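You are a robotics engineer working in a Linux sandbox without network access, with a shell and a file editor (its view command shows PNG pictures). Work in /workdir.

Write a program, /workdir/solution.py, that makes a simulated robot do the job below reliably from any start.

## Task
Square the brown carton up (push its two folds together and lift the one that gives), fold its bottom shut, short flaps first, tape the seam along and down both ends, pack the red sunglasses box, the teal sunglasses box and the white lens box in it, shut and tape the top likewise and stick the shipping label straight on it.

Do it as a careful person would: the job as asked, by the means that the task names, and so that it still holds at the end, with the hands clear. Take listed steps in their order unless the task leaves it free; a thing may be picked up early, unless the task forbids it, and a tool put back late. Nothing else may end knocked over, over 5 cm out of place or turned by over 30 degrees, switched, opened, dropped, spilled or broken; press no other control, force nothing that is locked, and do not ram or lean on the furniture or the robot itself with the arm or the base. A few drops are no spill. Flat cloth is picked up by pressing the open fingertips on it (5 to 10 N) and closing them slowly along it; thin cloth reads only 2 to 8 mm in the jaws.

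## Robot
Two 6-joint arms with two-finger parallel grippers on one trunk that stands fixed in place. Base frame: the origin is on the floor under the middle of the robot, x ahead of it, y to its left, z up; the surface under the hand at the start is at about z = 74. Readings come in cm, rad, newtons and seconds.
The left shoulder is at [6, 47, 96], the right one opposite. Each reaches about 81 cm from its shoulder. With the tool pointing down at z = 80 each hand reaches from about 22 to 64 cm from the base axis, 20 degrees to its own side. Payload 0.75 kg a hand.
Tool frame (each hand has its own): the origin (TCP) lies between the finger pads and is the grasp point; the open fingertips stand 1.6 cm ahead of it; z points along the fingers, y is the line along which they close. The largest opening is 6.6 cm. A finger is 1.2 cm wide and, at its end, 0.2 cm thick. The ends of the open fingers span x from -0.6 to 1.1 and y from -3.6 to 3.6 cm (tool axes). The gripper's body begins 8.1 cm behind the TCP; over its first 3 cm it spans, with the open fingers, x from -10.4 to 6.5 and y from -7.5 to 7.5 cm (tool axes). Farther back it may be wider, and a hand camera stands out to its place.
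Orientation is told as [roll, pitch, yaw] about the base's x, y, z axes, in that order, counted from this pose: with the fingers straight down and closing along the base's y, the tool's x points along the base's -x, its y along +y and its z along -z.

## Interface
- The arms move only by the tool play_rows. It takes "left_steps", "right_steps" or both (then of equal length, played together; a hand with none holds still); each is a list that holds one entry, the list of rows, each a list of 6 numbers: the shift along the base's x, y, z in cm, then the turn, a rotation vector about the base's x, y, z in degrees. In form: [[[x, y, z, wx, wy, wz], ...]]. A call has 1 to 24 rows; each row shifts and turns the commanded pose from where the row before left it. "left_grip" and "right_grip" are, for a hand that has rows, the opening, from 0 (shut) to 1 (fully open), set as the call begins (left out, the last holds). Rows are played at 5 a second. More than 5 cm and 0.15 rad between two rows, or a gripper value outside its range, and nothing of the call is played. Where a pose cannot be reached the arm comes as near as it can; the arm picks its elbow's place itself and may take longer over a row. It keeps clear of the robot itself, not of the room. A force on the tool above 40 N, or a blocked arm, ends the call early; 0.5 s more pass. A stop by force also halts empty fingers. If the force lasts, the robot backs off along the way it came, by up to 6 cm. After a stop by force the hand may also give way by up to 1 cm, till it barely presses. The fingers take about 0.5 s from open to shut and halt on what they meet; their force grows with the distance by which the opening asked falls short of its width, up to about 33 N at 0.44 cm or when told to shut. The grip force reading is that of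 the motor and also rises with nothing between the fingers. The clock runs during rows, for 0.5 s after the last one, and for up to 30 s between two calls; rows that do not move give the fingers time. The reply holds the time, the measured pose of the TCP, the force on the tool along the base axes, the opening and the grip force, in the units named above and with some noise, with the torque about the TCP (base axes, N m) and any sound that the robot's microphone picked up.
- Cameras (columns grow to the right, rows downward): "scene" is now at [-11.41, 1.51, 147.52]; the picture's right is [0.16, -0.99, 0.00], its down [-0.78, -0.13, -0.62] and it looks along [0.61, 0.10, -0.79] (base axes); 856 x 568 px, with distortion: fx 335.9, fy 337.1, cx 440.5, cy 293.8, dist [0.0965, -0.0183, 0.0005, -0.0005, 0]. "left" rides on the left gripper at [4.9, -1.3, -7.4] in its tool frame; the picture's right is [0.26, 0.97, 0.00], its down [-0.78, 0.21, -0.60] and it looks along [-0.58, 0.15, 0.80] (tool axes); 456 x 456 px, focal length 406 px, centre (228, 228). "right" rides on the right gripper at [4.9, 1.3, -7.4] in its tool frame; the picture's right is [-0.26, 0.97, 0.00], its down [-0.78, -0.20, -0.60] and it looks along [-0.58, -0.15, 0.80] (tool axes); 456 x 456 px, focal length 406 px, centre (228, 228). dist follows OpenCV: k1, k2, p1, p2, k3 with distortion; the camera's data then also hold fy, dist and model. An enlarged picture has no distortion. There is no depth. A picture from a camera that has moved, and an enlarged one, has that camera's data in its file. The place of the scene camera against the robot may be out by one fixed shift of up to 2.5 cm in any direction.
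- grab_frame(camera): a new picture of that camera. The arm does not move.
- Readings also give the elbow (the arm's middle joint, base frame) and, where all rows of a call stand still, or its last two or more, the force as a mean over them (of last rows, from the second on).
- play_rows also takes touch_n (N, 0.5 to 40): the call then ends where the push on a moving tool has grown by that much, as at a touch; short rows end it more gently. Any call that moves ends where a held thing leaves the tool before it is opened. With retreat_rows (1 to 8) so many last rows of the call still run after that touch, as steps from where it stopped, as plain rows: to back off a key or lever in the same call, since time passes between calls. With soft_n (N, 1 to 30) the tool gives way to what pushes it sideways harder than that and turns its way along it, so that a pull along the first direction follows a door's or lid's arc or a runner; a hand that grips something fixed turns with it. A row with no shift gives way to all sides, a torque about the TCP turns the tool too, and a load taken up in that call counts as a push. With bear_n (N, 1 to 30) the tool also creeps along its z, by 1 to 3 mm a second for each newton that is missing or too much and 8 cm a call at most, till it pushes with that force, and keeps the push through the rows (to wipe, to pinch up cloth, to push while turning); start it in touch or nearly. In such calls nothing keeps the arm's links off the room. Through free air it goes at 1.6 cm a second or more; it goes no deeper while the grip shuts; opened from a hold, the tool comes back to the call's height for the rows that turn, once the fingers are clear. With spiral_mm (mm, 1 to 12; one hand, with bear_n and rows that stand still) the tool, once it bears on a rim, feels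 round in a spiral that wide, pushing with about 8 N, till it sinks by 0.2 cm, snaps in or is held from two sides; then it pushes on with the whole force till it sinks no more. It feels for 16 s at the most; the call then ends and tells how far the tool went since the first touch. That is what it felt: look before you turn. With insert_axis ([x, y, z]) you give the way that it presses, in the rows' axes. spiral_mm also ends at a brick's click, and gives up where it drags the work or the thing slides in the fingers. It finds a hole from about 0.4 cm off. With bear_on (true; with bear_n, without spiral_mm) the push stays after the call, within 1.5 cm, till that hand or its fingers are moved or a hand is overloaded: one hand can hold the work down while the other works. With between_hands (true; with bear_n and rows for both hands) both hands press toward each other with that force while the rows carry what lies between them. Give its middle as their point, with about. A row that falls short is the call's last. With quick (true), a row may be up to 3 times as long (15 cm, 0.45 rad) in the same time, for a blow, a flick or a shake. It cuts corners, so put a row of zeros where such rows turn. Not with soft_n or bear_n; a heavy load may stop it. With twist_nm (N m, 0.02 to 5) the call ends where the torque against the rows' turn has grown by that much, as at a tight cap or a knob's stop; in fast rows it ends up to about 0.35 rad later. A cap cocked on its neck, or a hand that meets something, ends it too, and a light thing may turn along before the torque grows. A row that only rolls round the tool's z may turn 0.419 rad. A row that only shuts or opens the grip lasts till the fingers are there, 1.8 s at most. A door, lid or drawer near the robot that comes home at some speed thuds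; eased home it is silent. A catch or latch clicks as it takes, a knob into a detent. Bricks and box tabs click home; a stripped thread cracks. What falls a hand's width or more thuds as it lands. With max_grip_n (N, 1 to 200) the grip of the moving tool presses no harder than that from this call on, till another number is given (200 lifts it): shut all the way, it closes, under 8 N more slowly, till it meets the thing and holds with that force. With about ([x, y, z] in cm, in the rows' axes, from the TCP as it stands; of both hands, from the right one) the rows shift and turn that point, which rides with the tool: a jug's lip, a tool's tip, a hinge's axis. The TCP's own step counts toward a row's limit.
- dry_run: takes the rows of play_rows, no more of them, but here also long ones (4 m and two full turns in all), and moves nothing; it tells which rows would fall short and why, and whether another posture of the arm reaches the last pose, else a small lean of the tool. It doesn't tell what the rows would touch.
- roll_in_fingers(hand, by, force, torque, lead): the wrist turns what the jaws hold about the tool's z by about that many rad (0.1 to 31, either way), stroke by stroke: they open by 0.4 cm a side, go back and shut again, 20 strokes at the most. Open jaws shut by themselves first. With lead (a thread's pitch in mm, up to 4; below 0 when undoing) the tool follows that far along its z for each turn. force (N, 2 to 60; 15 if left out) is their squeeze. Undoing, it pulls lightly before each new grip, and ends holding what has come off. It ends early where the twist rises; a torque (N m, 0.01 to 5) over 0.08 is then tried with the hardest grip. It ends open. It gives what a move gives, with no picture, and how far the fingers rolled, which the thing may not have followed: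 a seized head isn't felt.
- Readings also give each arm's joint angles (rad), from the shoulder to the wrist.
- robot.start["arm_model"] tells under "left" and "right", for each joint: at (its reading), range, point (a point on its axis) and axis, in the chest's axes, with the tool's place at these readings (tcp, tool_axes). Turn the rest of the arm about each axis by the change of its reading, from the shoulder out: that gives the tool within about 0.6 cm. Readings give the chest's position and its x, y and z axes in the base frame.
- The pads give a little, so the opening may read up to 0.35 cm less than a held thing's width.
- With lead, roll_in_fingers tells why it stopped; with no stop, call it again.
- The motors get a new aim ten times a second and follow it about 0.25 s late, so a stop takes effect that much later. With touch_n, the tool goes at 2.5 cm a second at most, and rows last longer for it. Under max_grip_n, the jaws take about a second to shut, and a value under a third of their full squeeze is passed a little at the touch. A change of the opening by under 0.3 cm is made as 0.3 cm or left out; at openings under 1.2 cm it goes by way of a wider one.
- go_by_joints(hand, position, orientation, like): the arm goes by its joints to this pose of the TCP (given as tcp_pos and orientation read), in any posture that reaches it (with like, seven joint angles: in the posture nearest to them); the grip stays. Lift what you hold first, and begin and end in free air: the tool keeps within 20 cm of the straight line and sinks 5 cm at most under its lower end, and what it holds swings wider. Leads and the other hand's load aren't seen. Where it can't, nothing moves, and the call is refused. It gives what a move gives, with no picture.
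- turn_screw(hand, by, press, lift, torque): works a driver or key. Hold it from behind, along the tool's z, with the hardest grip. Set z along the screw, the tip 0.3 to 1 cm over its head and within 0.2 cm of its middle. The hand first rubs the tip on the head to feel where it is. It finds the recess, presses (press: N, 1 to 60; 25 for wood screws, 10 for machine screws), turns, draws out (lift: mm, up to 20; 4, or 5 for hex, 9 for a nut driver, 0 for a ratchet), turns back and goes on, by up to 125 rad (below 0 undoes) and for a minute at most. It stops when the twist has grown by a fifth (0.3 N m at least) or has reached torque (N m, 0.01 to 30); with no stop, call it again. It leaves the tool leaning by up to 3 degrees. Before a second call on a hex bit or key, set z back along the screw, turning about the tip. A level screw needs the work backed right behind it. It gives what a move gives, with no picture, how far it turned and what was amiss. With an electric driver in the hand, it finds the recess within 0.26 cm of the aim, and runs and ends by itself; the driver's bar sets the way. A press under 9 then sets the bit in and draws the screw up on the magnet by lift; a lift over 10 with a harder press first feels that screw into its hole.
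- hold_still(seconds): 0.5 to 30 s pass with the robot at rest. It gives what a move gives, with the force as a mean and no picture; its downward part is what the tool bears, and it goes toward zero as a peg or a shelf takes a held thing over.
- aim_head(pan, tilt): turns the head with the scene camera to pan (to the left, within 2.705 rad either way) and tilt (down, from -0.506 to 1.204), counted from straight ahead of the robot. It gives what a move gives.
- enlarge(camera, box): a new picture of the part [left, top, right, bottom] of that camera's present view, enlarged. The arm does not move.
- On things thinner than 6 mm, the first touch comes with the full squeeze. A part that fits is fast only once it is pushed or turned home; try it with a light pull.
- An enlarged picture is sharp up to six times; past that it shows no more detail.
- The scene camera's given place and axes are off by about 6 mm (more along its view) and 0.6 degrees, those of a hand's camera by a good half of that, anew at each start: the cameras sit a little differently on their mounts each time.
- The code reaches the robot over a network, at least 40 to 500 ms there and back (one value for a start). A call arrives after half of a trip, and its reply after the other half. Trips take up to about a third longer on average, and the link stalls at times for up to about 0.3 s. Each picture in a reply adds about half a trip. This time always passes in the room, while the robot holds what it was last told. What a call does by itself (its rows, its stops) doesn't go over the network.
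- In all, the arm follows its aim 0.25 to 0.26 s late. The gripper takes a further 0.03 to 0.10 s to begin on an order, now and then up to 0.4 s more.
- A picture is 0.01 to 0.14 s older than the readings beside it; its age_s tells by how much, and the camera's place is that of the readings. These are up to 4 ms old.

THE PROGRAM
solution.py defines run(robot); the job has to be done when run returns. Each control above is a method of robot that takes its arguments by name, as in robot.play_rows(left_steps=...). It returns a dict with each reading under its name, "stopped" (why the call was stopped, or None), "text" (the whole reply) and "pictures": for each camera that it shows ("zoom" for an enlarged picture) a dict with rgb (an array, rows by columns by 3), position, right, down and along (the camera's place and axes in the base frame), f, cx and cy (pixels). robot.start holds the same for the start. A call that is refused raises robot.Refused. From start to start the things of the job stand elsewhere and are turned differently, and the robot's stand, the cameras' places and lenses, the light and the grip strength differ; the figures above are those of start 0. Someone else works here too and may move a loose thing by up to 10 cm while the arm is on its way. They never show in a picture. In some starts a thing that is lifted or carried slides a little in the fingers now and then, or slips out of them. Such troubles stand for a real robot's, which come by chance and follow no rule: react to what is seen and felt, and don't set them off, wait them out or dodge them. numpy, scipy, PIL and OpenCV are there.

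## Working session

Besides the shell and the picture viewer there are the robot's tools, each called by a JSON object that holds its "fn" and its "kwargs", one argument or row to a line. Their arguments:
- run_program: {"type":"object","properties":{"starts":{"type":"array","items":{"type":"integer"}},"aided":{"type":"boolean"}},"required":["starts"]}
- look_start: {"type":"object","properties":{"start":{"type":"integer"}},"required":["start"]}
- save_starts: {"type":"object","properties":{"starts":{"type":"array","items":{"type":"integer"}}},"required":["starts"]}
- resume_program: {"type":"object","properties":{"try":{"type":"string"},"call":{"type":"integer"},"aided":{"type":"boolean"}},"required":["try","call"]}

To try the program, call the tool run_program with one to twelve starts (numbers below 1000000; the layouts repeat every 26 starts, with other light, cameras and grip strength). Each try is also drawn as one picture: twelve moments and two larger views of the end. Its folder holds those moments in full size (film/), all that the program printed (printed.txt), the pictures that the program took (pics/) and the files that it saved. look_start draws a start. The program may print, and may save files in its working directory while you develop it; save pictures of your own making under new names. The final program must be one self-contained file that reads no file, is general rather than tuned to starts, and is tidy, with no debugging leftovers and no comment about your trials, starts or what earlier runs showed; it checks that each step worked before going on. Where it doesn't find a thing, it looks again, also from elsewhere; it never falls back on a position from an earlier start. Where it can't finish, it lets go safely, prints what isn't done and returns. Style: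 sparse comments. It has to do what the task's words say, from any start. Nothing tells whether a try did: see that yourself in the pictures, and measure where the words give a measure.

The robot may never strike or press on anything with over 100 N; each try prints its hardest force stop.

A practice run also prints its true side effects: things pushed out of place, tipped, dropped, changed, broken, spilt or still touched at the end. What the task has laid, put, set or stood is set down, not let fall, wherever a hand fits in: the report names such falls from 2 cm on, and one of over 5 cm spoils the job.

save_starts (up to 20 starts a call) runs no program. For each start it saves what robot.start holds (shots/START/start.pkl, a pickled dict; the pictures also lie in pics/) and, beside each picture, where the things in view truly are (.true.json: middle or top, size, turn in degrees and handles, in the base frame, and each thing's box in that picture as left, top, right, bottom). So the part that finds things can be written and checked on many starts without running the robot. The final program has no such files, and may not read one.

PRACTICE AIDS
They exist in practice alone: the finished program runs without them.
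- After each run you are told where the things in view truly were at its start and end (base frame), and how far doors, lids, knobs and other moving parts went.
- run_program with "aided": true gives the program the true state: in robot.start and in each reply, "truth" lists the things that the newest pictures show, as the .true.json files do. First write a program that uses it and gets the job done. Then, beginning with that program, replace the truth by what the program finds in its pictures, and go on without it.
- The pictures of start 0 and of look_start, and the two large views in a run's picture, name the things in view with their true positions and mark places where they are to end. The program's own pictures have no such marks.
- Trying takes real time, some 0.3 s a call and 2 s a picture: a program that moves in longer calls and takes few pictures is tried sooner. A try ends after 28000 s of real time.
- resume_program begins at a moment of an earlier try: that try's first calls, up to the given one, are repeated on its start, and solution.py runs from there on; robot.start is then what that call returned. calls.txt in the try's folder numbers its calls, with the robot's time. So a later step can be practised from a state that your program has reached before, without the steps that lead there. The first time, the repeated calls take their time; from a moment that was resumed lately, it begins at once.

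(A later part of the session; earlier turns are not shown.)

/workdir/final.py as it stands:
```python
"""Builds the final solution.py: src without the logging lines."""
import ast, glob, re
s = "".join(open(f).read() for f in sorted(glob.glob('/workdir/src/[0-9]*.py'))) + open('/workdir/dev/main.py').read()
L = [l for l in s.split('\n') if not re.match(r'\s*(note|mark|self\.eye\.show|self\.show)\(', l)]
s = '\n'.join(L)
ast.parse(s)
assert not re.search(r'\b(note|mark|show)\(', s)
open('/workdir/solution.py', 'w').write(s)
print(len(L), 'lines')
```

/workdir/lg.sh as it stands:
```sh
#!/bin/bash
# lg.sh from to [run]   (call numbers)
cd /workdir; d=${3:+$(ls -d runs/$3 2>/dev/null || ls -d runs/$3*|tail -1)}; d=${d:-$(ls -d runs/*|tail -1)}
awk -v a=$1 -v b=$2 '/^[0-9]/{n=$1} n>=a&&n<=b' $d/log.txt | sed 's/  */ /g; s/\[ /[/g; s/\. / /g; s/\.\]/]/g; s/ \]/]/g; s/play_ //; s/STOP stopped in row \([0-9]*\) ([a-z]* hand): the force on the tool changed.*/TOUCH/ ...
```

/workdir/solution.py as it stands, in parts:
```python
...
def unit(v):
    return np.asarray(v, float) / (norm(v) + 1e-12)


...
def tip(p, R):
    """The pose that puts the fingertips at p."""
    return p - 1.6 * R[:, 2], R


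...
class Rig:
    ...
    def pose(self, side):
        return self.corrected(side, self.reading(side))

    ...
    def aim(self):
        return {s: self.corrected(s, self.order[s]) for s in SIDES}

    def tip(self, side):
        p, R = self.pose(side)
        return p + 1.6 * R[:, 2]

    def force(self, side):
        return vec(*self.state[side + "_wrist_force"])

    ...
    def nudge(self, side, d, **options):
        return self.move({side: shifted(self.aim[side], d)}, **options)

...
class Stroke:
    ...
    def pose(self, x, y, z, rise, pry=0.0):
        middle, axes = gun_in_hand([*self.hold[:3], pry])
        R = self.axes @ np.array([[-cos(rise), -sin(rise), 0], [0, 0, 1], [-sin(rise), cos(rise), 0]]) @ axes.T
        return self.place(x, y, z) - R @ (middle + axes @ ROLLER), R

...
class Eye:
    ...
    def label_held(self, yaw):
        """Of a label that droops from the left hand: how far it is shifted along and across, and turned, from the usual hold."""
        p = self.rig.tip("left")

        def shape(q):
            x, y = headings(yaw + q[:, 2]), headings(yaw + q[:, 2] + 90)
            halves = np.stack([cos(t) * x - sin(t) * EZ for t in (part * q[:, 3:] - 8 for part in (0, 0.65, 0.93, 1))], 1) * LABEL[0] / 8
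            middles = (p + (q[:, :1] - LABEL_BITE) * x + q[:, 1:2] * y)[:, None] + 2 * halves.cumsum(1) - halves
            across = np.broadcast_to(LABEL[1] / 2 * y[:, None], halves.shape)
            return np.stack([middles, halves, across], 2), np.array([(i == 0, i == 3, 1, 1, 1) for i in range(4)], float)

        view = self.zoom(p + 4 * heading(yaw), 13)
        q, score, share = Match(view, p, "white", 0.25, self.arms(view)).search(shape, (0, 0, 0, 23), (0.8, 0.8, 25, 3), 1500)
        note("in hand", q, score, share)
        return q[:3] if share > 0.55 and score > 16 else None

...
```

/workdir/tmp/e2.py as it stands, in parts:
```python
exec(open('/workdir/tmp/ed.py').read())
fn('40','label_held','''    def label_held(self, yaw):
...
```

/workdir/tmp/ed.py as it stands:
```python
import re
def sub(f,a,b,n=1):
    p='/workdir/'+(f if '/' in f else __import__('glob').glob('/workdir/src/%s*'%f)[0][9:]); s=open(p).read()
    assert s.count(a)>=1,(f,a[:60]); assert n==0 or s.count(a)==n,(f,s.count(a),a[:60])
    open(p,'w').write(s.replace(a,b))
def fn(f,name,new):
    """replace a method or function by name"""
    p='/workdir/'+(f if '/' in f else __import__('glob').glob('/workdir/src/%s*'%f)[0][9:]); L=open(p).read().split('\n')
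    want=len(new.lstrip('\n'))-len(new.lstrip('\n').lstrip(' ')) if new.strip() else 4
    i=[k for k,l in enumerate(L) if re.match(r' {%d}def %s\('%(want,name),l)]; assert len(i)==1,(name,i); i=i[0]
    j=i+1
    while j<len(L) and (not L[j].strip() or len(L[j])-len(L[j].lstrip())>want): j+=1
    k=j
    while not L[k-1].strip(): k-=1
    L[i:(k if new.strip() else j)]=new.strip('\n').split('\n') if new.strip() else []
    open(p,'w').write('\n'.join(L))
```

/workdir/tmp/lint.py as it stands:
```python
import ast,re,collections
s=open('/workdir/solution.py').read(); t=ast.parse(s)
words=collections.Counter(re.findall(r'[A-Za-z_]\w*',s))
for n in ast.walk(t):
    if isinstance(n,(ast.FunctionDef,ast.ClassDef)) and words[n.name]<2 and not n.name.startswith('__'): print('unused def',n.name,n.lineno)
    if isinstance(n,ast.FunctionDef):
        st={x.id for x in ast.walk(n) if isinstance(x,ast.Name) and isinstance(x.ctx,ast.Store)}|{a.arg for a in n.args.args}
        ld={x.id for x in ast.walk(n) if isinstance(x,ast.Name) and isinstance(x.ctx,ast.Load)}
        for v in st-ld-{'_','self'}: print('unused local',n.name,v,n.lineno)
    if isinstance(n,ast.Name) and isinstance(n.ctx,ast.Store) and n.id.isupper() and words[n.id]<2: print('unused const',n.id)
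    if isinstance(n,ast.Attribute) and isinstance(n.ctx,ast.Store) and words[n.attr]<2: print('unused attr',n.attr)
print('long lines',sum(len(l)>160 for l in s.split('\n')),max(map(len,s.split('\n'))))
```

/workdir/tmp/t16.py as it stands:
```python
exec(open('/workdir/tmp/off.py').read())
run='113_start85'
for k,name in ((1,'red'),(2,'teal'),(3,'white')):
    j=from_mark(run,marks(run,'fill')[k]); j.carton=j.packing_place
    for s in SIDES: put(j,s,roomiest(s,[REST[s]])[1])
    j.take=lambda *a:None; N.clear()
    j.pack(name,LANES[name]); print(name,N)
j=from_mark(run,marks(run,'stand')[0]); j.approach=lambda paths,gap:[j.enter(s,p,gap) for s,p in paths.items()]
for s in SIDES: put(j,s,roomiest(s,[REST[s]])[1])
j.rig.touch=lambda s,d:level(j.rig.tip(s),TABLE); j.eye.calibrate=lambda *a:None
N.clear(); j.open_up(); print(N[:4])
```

```bash
cd /workdir; for r in 96 100 107 99; do echo == $r; sed -n '/MARK stick/,$p' runs/114_start$r/notes.txt | grep -E "MARK|sheet|in hand|TROUBLE" | sed 's/  */ /g; s/\(\.[0-9][0-9]\)[0-9]*/\1/g' | tr '\n' ';' | sed 's/MARK/\nMARK/g'; echo; done; grep -n "STOP.*41" runs/114_start105/log.txt | cut -c1-150; grep TROUBLE runs/114_start105/notes.txt | cut -c1-120; for r in 96 100 107; do awk '/MARK stick/{f=1} f' runs/114_start$r/log.txt | grep -E "STOP|max_grip" | cut -c1-170 | head -6; done
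```

```text
== 96
 
MARK stick 1173 t=2341; sheet [57.94 34.73 37.99] 37.42 0.93; sheet [57.37 34.17 40.57] 19.37 0.73; in hand [ 0.18 -0.04 0.65 22.36] 15.78 0.88; TROUBLE 1199 the label isn't in the hand; 
MARK stick 1204 t=2394; in hand [ 0.32 -0.01 -21. 22.64] 19.07 0.91; 
MARK stick 1231 t=2445; sheet [ 34.47 -16.47 -36.13] 41.47 0.92;
== 100
 
MARK stick 1026 t=2403; sheet [56.97 18.66 18.48] 37.75 0.92; sheet [57.41 18.59 17.35] 44.49 0.93; in hand [-0.22 0.22 -0.73 22.31] 13.84 0.92; TROUBLE 1052 the label isn't in the hand; 
MARK stick 1057 t=2474; in hand [ 0.14 -0.01 4.04 22.88] 12.96 0.84; TROUBLE 1080 the label isn't to be seen; 
MARK stick 1084 t=2524; in hand [ 0.25 0.01 -6.49 23.01] 20.23 0.90; 
MARK stick 1113 t=2586; sheet [ 34.29 -16.53 -38.79] 40.82 0.89;
== 107
 
MARK stick 1005 t=2190; sheet [ 50.22 18.12 -12.77] 38.24 0.89; sheet [ 50.69 17.64 -12.32] 38.56 0.93; in hand [-0.66 -0.05 1.63 22.42] 15.32 0.93; TROUBLE 1031 the label isn't in the hand; 
MARK stick 1036 t=2247; in hand [ -0.53 -0.21 -35.97 22.55] 20.77 0.89; 
MARK stick 1065 t=2308; sheet [ 33.65 -12.56 -38.86] 42.60 0.94;
== 99
 
MARK stick 1186 t=2255; sheet [62.3 13.43 2.82] 36.42 0.91; sheet [63.14 14.26 -2.42] 43.14 0.87; in hand [-0.97 -0.85 -2.38 22.81] 19.90 0.91; 
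MARK stick 1230 t=2332; sheet [ 39.21 -14.58 -38.63] 41.40 0.94;
813:784 play_ {'touch_n': 9} L d[-0.2  0.4 -0.6] tip[27.8  3.6 76.3] F[-2.  2.  1.] g5.4 STOP stopped in row 2 (left hand): the force on the tool pass
   TROUBLE 784 stopped in row 2 (left hand): the force on the tool passed its limit at 41 N (the readings are from after
1192 play_ {'left_grip': 0.0, 'max_grip_n': 200} L d[ 0. -0. -0.] tip[55.2 31.5 82.1] F[-7.  1.  9.] g0.3 
1196 play_ {'left_grip': 0.0, 'max_grip_n': 200} L d[ 0. -0. -0.] tip[48.9 27.1 90.3] F[ 2. -1. -2.] g0.0 
1210 play_ {'left_grip': 0.0, 'max_grip_n': 200} L d[ 0.  0. -0.] tip[ 27.1  52.8 105.9] F[ 2. -0.  1.] g0.0 
1225 play_ {'touch_n': 7} R d[ 0.  -0.  -4.6] tip[ 36.9 -19.6  84.4] F[-3.  0.  2.] g4.0 STOP stopped in row 9 (right hand): the force on the tool changed by as much as w
1226 play_ {'touch_n': 12} R d[ 0.  -0.  -3.4] tip[ 36.9 -19.6  84.4] F[-1. -2.  3.] g4.0 STOP stopped in row 4 (right hand): the force on the tool changed by as much as 
1242 play_ {'touch_n': 7} R d[ 0.  -0.  -4.6] tip[ 38.2 -18.8  84.4] F[ 0. -1.  0.] g4.0 STOP stopped in row 9 (right hand): the force on the tool changed by as much as w
1045 play_ {'left_grip': 0.0, 'max_grip_n': 200} L d[ 0. -0. -0.] tip[53.3 17.2 82.1] F[-10.   5.  12.] g0.2 
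1049 play_ {'left_grip': 0.0, 'max_grip_n': 200} L d[ 0. -0. -0.] tip[45.5 14.9 89.7] F[ 2. -3. -3.] g0.0 
1063 play_ {'left_grip': 0.0, 'max_grip_n': 200} L d[ 0.  0. -0.] tip[ 26.5  51.9 105.7] F[ 2. -0.  0.] g0.0 
1090 play_ {'left_grip': 0.0, 'max_grip_n': 200} L d[ 0.  0. -0.] tip[ 26.5  51.9 106.1] F[3. 0. 0.] g0.0 
1107 play_ {'touch_n': 7} R d[ 0.1  0.  -4.6] tip[ 37.1 -18.1  85.1] F[-1. -0.  2.] g4.0 STOP stopped in row 7 (right hand): the force on the tool changed by as much as w
1108 play_ {'touch_n': 12} R d[ 0.1 -0.  -4. ] tip[ 37.2 -18.   85.1] F[-0. -1.  6.] g4.0 STOP stopped in row 5 (right hand): the force on the tool changed by as much as 
1024 play_ {'left_grip': 0.0, 'max_grip_n': 200} L d[ 0.  0. -0.] tip[47.7 20.2 82.7] F[-11.   6.  14.] g0.1 
1028 play_ {'left_grip': 0.0, 'max_grip_n': 200} L d[ 0.  0. -0.] tip[39.7 22.2 91.1] F[ 2. -2. -2.] g0.0 
1042 play_ {'left_grip': 0.0, 'max_grip_n': 200} L d[ 0.  0. -0.] tip[ 26.4  51.7 106.1] F[2. 0. 0.] g0.0 
1059 play_ {'touch_n': 7} R d[-0.   0.  -4.6] tip[ 36.3 -19.   84.4] F[ 2. -0.  3.] g4.0 STOP stopped in row 7 (right hand): the force on the tool changed by as much as w
1060 play_ {'touch_n': 12} R d[-0.   0.  -3.7] tip[ 36.3 -19.   84.4] F[ 0. -2.  5.] g4.0 STOP stopped in row 5 (right hand): the force on the tool changed by as much as 
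1076 play_ {'touch_n': 7} R d[-0.   0.  -4.6] tip[ 37.2 -15.1  84.5] F[0. 1. 3.] g4.0 STOP stopped in row 8 (right hand): the force on the tool changed by as much as was 
```

```bash
cd /workdir && cat tmp/t15.py | head -40; W=120 ./lg.sh 772 792 114_start105; sed -n '/def sink/,/def pack/p;/def pack(/,/^    # ---/p' src/50_job.py
```

```text
exec(open('/workdir/tmp/off.py').read())
import re
old={'84:1051':-35,'84:1068':-95,'85:993':-5,'87:1038':-20,'88:1187':-20,'89:1333':-5,'91:1070':-5,'91:1087':-80,'92:1069':-35,'93:1113':-20,'93:1129':-5,'95:1206':-5}
ims=[]
for key,yaw in old.items():
    s,c=key.split(':'); run='113_start'+s; c=int(c)
    j=from_mark(run,[m for m in marks(run,'stick') if m>c][0])
    l=[l for l in open('runs/%s/log.txt'%run) if l.startswith('%d hold_'%(c-1))][0]
    t=vec(*map(float,re.search(r'L d\[[^\]]*\] tip\[([^\]]*)\]',l).group(1).split()))
    R=turn(EZ,yaw)@turn(EY,-8)@j.label_hold; q=roomiest('left',[tip(t,R)])[1]; put(j,'left',q)
    view=shot(run,c,j); p=view.on_plane((view.size-1)/2,93.2)-4*heading(yaw)
    view=shot(run,c,j); hid=view.cover(arm_balls('left',*tip(p,R),0))
    def make(n,parts):
        def shape(q):
            x, y = headings(yaw + q[:, 2]), headings(yaw + q[:, 2] + 90)
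            halves = np.stack([cos(t) * x - sin(t) * EZ for t in (k * q[:, 3:] - 8 for k in parts)], 1) * LABEL[0] / 2 / n
            middles = (p + (q[:, :1] - LABEL_BITE) * x + q[:, 1:2] * y)[:, None] + 2 * halves.cumsum(1) - halves
            return np.stack([middles, halves, 0 * halves + LABEL[1] / 2 * y[:, None]], 2), np.array([(i == 0, i == n - 1, 1, 1, 1) for i in range(n)], float)
        return shape
    m=Match(view,p,'white',0.25,hid); o=[]
    for n,parts in ((2,(0,1)),(3,(0,0.8,1)),(4,(0,0.65,0.93,1))):
        sh=make(n,parts); q,score,share=m.search(sh,(0,0,0,25),(0.8,0.8,25,8),1500); o.append('%s %.0f %.2f'%(q,score,share))
    print(key,' | '.join(o)); ims.append(cv2.resize(draw(view,sh(q[None])[0][0]),(400,266))[:,:,::-1])
cv2.imwrite('tmp/m.png',np.vstack([np.hstack(ims[i:i+4]) for i in range(0,12,4)]))
772 L d[-0 0 0] tip[30.7 0.6 97] F[-4 4 -3] g5.3 
773 L d[-0 0 -11] tip[30.6 0.7 86.4] F[0 -1 1] g5.3 
774 {touch_n: 9} L d[-0 -0 -7.5] tip[30.5 0.7 78.8] F[0 -2 2] g5.3 
775 L d[-0 -0.4 0.1] tip[30.3 0.7 78.4] F[-2 4 0] g5.3 
776 L d[-1.3 2.2 0] tip[28.8 2.8 77] F[4 -5 -2] g5.3 
777 enlar {camera: scene} 
778 {touch_n: 9} L d[-0.6 1 -1.6] tip[28.5 3.1 77] F[4 -6 6] g5.3 
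779 {touch_n: 9} L d[-0.5 0.9 -1.4] tip[28.2 3.3 76.8] F[5 -9 12] g5.4 
780 {touch_n: 9} L d[-0.4 0.7 -1.1] tip[28 3.6 76.6] F[6 -11 18] g5.4 
781 {touch_n: 9} L d[-0.3 0.5 -0.8] tip[28 3.6 76.5] F[4 -9 23] g5.4 
782 {touch_n: 9} L d[-0.3 0.5 -0.7] tip[27.9 3.6 76.4] F[7 -13 28] g5.4 
783 {touch_n: 9} L d[-0.2 0.4 -0.6] tip[27.9 3.6 76.3] F[8 -17 31] g5.4 
784 {touch_n: 9} L d[-0.2 0.4 -0.6] tip[27.8 3.6 76.3] F[-2 2 1] g5.4 STOP stopped in row 2 (left hand): the force on th
785 L d[0 0 8] tip[27.6 4 82.6] F[-1 -1 -2] g5.5 
786 L d[0.7 0.6 2.3] tip[28.3 4.3 85] F[-2 -0 -3] g5.5 
787 L d[0.7 0.6 2.3] tip[29.1 4.8 87.3] F[-0 -0 -2] g5.5 
788 L d[0.7 0.6 2.3] tip[29.9 5.3 89.6] F[0 -0 -4] g5.5 
789 L d[4.8 29.6 0.2] tip[35.3 34.8 91.3] F[2 -2 -1] g5.5 
790 L d[-0.5 1.4 -8.4] tip[35.1 36.4 83.9] F[-1 -0 1] g5.5 
791 go_by {hand: left} L d[0 0 0] tip[34.7 36.9 82.9] F[-0 0 1] g5.5 
792 L d[-0 -0 -5.2] tip[34.7 36.9 77.7] F[1 0 1] g5.5 
    def sink(self, height, near_enough, slant, aside):
        """Feels down to a height with the left hand. If it lands on an edge it tries to either side."""
        rig = self.rig
        for dodge in (0, 1, -2):
            if dodge:
                rig.nudge("left", 2 * EZ + dodge * aside)
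            rig.touch("left", (height - rig.pose("left")[0][2]) * EZ + slant * (dodge == 0), 9)
            note("sink", dodge, rig.pose("left")[0][2] - height)
            if rig.pose("left")[0][2] < height + near_enough:
                return True
        return False

    def pack(self, name, lane):
    def pack(self, name, lane):
        """Lays a long box beside a long wall (lane 1 or -1) at the left end, or the short one (lane 0) at the right end.

        The hand only fits the middle of the carton, so the long boxes go in tilted."""
        K, rig, item = self.carton, self.rig, self.items[name]
        a = K.a * (1 if K.a[1] < 0 else -1)
        way, side = (-a, lane * np.cross(EZ, a)) if lane else (a, np.cross(EZ, a))
        tilt, half = 21 * abs(lane), item.size / 2
        floor = level(K.middle, TABLE + 2 * K.BOARD + half[2] * cos(tilt) + half[1] * sin(tilt)) + 10.9 * sin(tilt) * side
        far, low = K.LONG - half[0], 1.5 if lane else 5.5
        stations = [(2 if lane else 0, 20.5), (far - 2, low), (far + 0.5, low), (far + 0.5, 0)]
        inner = K.blocks() + [block(level(K.middle - 4 * a, TABLE), K.axes, (16, 17, 10))] * (lane == 0)
        options = []
        for (cost, grasp), flip in product(item.grasps(), (0, 180)):
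            A = turn(np.cross(side, EZ), tilt) @ turn(EZ, azimuth(a) + flip)
            inside = [(floor + d * way + z * EZ + A @ grasp[0], A @ grasp[1]) for d, z in stations]
            room = min(clearance(arm_balls("left", *pose, OPEN), inner) for pose in between([shifted(pose, -0.5 * way) for pose in inside]))
            if room > -0.8 and merit("left", [item.held(grasp, 7), item.held(grasp)], self.around(name), OPEN, floor=0.3) > 0.3:
                options.append((cost / 2 - 3 * min(room, 0.8), inside, grasp))
        path, grasp = self.plan("left", options, self.around(name, "carton"), OPEN)
        self.take(name, "left", grasp)
        self.enter("left", path)
        self.lowered.add(name)
        slant = level(path[1][0] - path[0][0], 0) * 8 / (stations[0][1] - low)
        rig.move({"left": shifted(path[1], 8 * EZ - slant)}, speed=6)
        if not self.sink(path[1][0][2] + 0.6, 1.5, slant, -side):
            raise Trouble("the hand doesn't get into the carton")
        rig.settle("left", path[1][0])
        rig.nudge("left", 2.5 * way, speed=3)
        self.eye.show("inside")
        self.sink(path[3][0][2] - 1.5, 2.8, 0.8 * way, 1.2 * side)
        note("set down", (rig.pose("left")[0] - path[3][0]) @ np.c_[way, side, EZ])
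        rig.grip("left", OPEN)
        rig.load["left"] = NO_LOAD
        rig.move({"left": [shifted(rig.aim["left"], 6 * EZ), shifted(path[0], 1 * EZ)]}, speed=8)

    # ------------------------------------------------------------ the flat carton
```

```bash
cd /workdir && sed -n '/    def move(/,/    def grip(/p' src/10_core.py; sed -n '/    def touch(/,/^$/p' src/10_core.py; for r in 96 97 98 99 100 101 102 104 105 106 107; do echo -n "$r: "; grep -E "^ +(sink|set down)" runs/114_start$r/notes.txt | sed 's/  */ /g; s/\(\.[0-9]\)[0-9]*/\1/g' | tr '\n' ';'; awk '/MARK fill/{f=1} /MARK shut/{f=0} f' runs/114_start$r/log.txt | grep -o "F\[[^]]*\]" | tr -d 'F[]' | awk '{if($3>m)m=$3} END{print " maxFz",m}'; done
```

```text
    def move(self, paths, speed=12.0, turning=35.0, gaps=None, **options):
        """Follows a pose or a list of poses with each hand named. With touch_n it tells whether it was stopped."""
        paths = {s: p if isinstance(p, list) else [p] for s, p in paths.items()}
        rows, at = {s: [] for s in paths}, dict(self.order)
        for k in range(max(map(len, paths.values()))):
            legs = {}
            for s, path in paths.items():
                p, R = self.corrected(s, within(s, *path[min(k, len(path) - 1)]), -1)
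                legs[s], at[s] = np.r_[p - at[s][0], rotvec(R @ at[s][1].T)], (p, R)
            seconds = max(max(norm(d[:3]) / speed, norm(d[3:]) / turning) for d in legs.values())
            n = max(1, int(np.ceil(5 * seconds - 1e-6)))
            for s, d in legs.items():
                rows[s] += [(d / n).tolist()] * n
        for i in range(0, max(map(len, rows.values())), 24):
            call = {s + "_steps": [r[i:i + 24]] for s, r in rows.items()}
            call.update({s + "_grip": float(np.clip(g / OPEN, 0, 1)) for s, g in (gaps or {}).items()})
            self.state = self.robot.play_rows(**call, **options)
            stop, short = self.state["stopped"] or "", "out of reach" in self.state["text"]
            if "as much as was asked" in stop and not short:
                for s in paths:
                    (p, R), (q, S) = self.order[s], at[s]
                    t = (self.reading(s)[0] - p) @ (q - p) / (norm(q - p) ** 2 + 1e-9)
                    self.order[s] = p + t * (q - p), spin(t * rotvec(S @ R.T)) @ R
                self.lost.update(paths)
                return True
            if stop:
                raise self.mishap(stop)
            if short:
                self.lose_track(paths)
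                if any(norm(self.order[s][0] - at[s][0]) > 1.5 or norm(rotvec(self.order[s][1] @ at[s][1].T)) > 9 for s in paths):
                    raise Short("a pose is out of reach")
                return False
        self.order = at
        return False

    def lose_track(self, sides):
        self.order.update({s: self.reading(s) for s in sides})
        self.lost.update(sides)

    def mishap(self, why):
        """A stop resets the orders of both hands."""
        self.lose_track(SIDES)
        for side in SIDES:
            if "left the tool" in why and side + " hand" in why:
                self.load[side] = NO_LOAD
        return (Slipped if "left the tool" in why else Trouble if "force" in why else NoWay)(why)

    def nudge(self, side, d, **options):
        return self.move({side: shifted(self.aim[side], d)}, **options)

    def grip(self, side, gap, **options):
    def touch(self, side, d, newtons=7):
        """Feels along d. Friction can pass for a touch, so a firmer push has to stop at the same place. Gives the fingertips' place."""
        end, way, last = self.tip(side) + d, unit(d), None
        for _ in range(12):
            left = (end - self.tip(side)) @ way
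            if left < 0.1:
                return None
            try:
                stopped = self.nudge(side, (left + 0.6 + (last is not None)) * way, speed=2, touch_n=newtons + 5 * (last is not None))
            except Short:
                return None
            if last is not None and (self.tip(side) - last) @ way < 0.25:
                if not stopped:
                    self.nudge(side, -way * max(0, (self.aim[side][0] - self.pose(side)[0]) @ way - 0.5), speed=4)
                break
            if stopped or last is not None:
                last = self.tip(side)
        return self.tip(side)

96:  set down [ 0.1 0.0 -1.4]; set down [ 0.5 -0.0 -1.8 ]; set down [ 0.2 0.1 -0.3]; sink 0 -0.6; sink 0 -0.1; set down [ 1.5 0.5 -1.6]; sink 0 -0.6; sink 0 0.6; set down [ 1.9 0.8 -0.8]; sink 0 -0.7; sink 0 -0.2; set down [ 2.0 0.0 -1.7]; maxFz 29.
97:  set down [-0.2 0.1 0.5]; set down [ 0.7 -0.6 -0.5]; sink 0 -0.6; sink 0 1.2; set down [ 0.5 0.5 -0.2]; sink 0 -0.6; sink 0 0.9; set down [ 0.9 0.1 -0.5]; set down [-0.1 0.0 -0.8]; sink 0 -0.6; sink 0 4.3; sink 1 3.9; sink -2 3.5; set down [ 5.3 -1.1 2.0]; maxFz 13.
98:  set down [ 0.5 -0.1 -0.9]; sink 0 -0.8; sink 0 0.0; set down [ 1.4 0.4 -1.4]; sink 0 -0.6; sink 0 0.8; set down [ 0.7 0.6 -0.6]; sink 0 -0.6; sink 0 0.8; set down [ 2.6 0.0 -0.6]; maxFz 15.
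99:  set down [ 0.4 -0.1 -0.5]; set down [ 0.5 -0.2 -0.7]; set down [ 0.2 -0.0 -0.1]; set down [ 0.4 -0.2 -0.2]; sink 0 -0.4; sink 0 -0.1; set down [ 1.7 0.4 -1.6]; sink 0 -0.5; sink 0 0.2; set down [ 1.5 0.3 -1.2]; sink 0 -0.6; sink 0 1.3; set down [ 2.9 -0.3 -0.1]; maxFz 25.
100:  set down [ 0.0 0.1 -0.6]; set down [ 0.0 -0.0 -0.7]; sink 0 -0.4; sink 0 1.0; set down [ 0.7 0.3 -0.4]; sink 0 -0.3; sink 0 0.9; set down [ 0.9 0.1 -0.5]; sink 0 -0.3; sink 0 1.3; set down [ 3.3 -0.0 -0.1]; maxFz 7.
101:  set down [-0.0 -0.0 -1.1]; set down [ 0.3 -0.1 -1.4]; set down [ 0.3 -0.2 -1.8]; sink 0 -0.7; sink 0 -0.0; set down [ 1.1 0.6 -1.5]; sink 0 -0.5; sink 0 0.2; set down [ 1.6 0.4 -1.2]; sink 0 -0.6; sink 0 0.6; set down [ 2.3 -0.0 -0.8 ]; maxFz 25.
102:  set down [ 0.2 0.1 -0.8 ]; set down [ 0.5 -0.1 -1.5 ]; set down [ 0.0 -0.2 -0.6 ]; sink 0 -0.6; sink 0 -0.0; set down [ 0.8 0.8 -1.5]; sink 0 -0.7; sink 0 0.0; set down [ 1.4 0.2 -1.5 ]; sink 0 -0.5; sink 0 0.6; set down [ 3.3 0.0 -0.8]; maxFz 29.
104:  set down [ 0.3 0.0 -0.2]; set down [ 1. -0.0 -1.7]; set down [ 0.1 -0.0 -0.2]; sink 0 -0.5; sink 0 1.1; set down [ 0.5 0.4 -0.3]; sink 0 -0.5; sink 0 0.6; set down [ 1.4 0.3 -0.8]; sink 0 -0.4; sink 0 1.1; set down [ 2.5 0.1 -0.3]; maxFz 11.
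105:  set down [ 0.5 -0.0 -0.7]; set down [ 1.4 -0.2 -0.6]; set down [-0.1 0.1 -0.4]; sink 0 -0.5; sink 0 0.8; set down [ 0.7 0.4 -0.6]; sink 0 -0.6; set down [ 0.1 -0.0 -1.4]; sink 0 -0.5; sink 0 0.3; set down [ 2.0 0.4 -1.1]; sink 0 -0.6; sink 0 0.9; set down [ 1.9 0.0 -0.5]; maxFz 31.
106:  set down [ 0.1 -0.0 -0.0]; set down [ 0.3 -0.1 -0.0]; sink 0 -0.5; sink 0 1.4; set down [ 0.2 0.5 -0.0]; sink 0 -0.5; sink 0 1.1; set down [-0.0 0.5 -0.3]; sink 0 -0.6; sink 0 1.5; set down [3.5 0. 0.0]; maxFz 14.
107:  set down [ 0.0 -0.0 -0.6]; set down [ 0.5 -0.2 -0.7]; set down [ 0.0 -0.0 0.0]; sink 0 -0.6; sink 0 1.1; set down [ 0.6 0.3 -0.3]; sink 0 -0.7; sink 0 1.0; set down [ 0.8 0.3 -0.4]; sink 0 -0.6; sink 0 0.9; set down [ 2.7 -0.0 -0.5]; maxFz 9.
```

```bash
cd /workdir && python3 - <<'E'
exec(open('/workdir/tmp/ed.py').read())
sub('10','''        end, way, last = self.tip(side) + d, unit(d), None
''','''        end, way, last, free = self.tip(side) + d, unit(d), None, self.force(side)
''')
sub('10','''            if last is not None and (self.tip(side) - last) @ way < 0.25:
                if not stopped:
                    self.nudge(side, -way * max(0, (self.aim[side][0] - self.pose(side)[0]) @ way - 0.5), speed=4)
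                break
''','''            lag = (self.aim[side][0] - self.pose(side)[0]) @ way
            bearing = not stopped and lag > 1.2 and (free - self.force(side)) @ way > newtons + 3
            if bearing or last is not None and (self.tip(side) - last) @ way < 0.25:
                if not stopped:
                    self.nudge(side, -way * max(0, lag - 0.5), speed=4)
                break
''')
sub('40','''share > 0.55 and score > 16 else None''','''share > 0.55 and share * score > 8.8 else None''')
E
sed -i 's/for n,parts in ((2,(0,1)),(3,(0,0.8,1)),(4,(0,0.65,0.93,1)))/for n,parts in ((4,(0,0.65,0.93,1)),)/' tmp/t15.py; python3 tmp/t15.py; grep -h "in hand" runs/114*/notes.txt | sed 's/  */ /g; s/\(\.[0-9][0-9]\)[0-9]*/\1/g' | paste - - ; python3 tmp/t16.py | tail -5; python3 final.py && python3 tmp/lint.py; wc solution.py
```

```text
84:1051 [-0.2 -0.7  0.  23.6] 27 0.77
84:1068 [-0.1 -1.  -0.5 23.4] 37 0.94
85:993 [-0.6 -0.1  3.1 22.9] 27 0.90
87:1038 [-0.2 -0.6 -0.7 22.5] 33 0.94
88:1187 [-0.4 -0.5  0.6 22.2] 30 0.93
89:1333 [ 0.7 -0.2  2.3 23.2] 25 0.67
91:1070 [-0.3 -0.3  0.4 28.3] 24 0.78
91:1087 [ -0.8  -0.8 -16.5  22.9] 38 0.93
92:1069 [-0.  -0.  -1.3 22.5] 29 0.85
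93:1113 [-1.1  0.2  0.9 21.9] 29 0.92
93:1129 [-1.   0.3 -0.9 22.8] 28 0.94
95:1206 [-0.5  0.  -0.8 22.6] 29 0.94
 in hand [-0.22 0.22 -0.73 22.31] 13.84 0.92	 in hand [ 0.14 -0.01 4.04 22.88] 12.96 0.84
 in hand [ 0.25 0.01 -6.49 23.01] 20.23 0.90	 in hand [-0.09 0.01 -0.15 21.94] 16.45 0.92
 in hand [-1.17 -0.82 -0.43 22.69] 19.11 0.88	 in hand [-0.73 0.11 -0.61 22.41] 17.71 0.91
 in hand [-0.66 -0.05 1.63 22.42] 15.32 0.93	 in hand [ -0.53 -0.21 -35.97 22.55] 20.77 0.89
 in hand [ 0.18 -0.04 0.65 22.36] 15.78 0.88	 in hand [ 0.32 -0.01 -21. 22.64] 19.07 0.91
 in hand [-0.08 0.72 -1.33 22. ] 16.01 0.92	 in hand [-0.34 0.28 -1.31 21.88] 17.87 0.92
 in hand [-0.97 -0.85 -2.38 22.81] 19.90 0.91	
red [('plan', 'left', 2.0), ('sink', 0, -0.5999999999821313), ('sink', 0, -0.5797409637375353), ('set down', array([ 1. ,  0. , -2.1]))]
teal [('plan', 'left', 1.92), ('sink', 0, -0.5999999999850729), ('sink', 0, -0.5797409637397237), ('set down', array([ 1. , -0. , -2.1]))]
white [('plan', 'left', 1.35), ('sink', 0, -0.5433341329165415), ('sink', 0, -0.596119603555465), ('set down', array([ 0.9,  0. , -2.1]))]
      hop left [ 4. -4. 91. -0. 95. 13.] [  4.  -4.  91. 142. -37.  -3.]
[('plan', 'left', 2.0), ('push', 0.1, 0.0, 5.7), ('push', 0.33, 0.0, 5.7), ('push', 0.33, 0.0, 5.7)]
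2758 lines
unused def run 2755
long lines 0 160
  2757  18581 143390 solution.py
```

```bash
cd /workdir && wc -l solution.py && python3 tmp/lint.py; tail -30 solution.py; df -h /workdir | tail -1
```

```text
2757 solution.py
unused def run 2755
long lines 0 160
        raise Trouble("it doesn't come right")

    def steps(self):
        return [("find the hands in the camera's view", self.calibrate, 2), ("make room for the work", self.prepare, 16),
                ("square the carton up", self.stand, 12), ("fold the bottom shut", self.shut, 14),
                ("tape the bottom", self.tape, 14), ("put the tape gun back", self.tidy, 7),
                ("turn the carton over", self.turn_over, 10), ("pack the boxes", self.fill, 14),
                ("fold the top shut", self.shut, 14), ("tape the top", self.tape, 14), ("put the tape gun back", self.tidy, 7),
                ("stick the label on", self.stick, 6)]

    def work(self):
        """Does the steps in their order, and gives what isn't done. Only the gun's return can be left for later."""
        steps, failed = self.steps(), {}
        for i, (what, step, rounds) in enumerate(steps):
            try:
                self.persist(step, rounds)
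                failed.pop(what, None)
            except (Trouble, self.rig.robot.Refused) as trouble:
                failed[what] = "%s (%s)" % (what, trouble)
                if step != self.tidy:
                    failed.update({later: later for later, _, _ in steps[i + 1:]})
                    break
        with suppress(Trouble, self.rig.robot.Refused):
            self.let_go()
        return self.undone + list(failed.values())


def run(robot):
    undone = Job(robot).work()
    print("Not done: " + "; ".join(undone) if undone else "The carton is packed, taped and labelled.")
/dev/vda        252G  6.5G   75G   9% /
```

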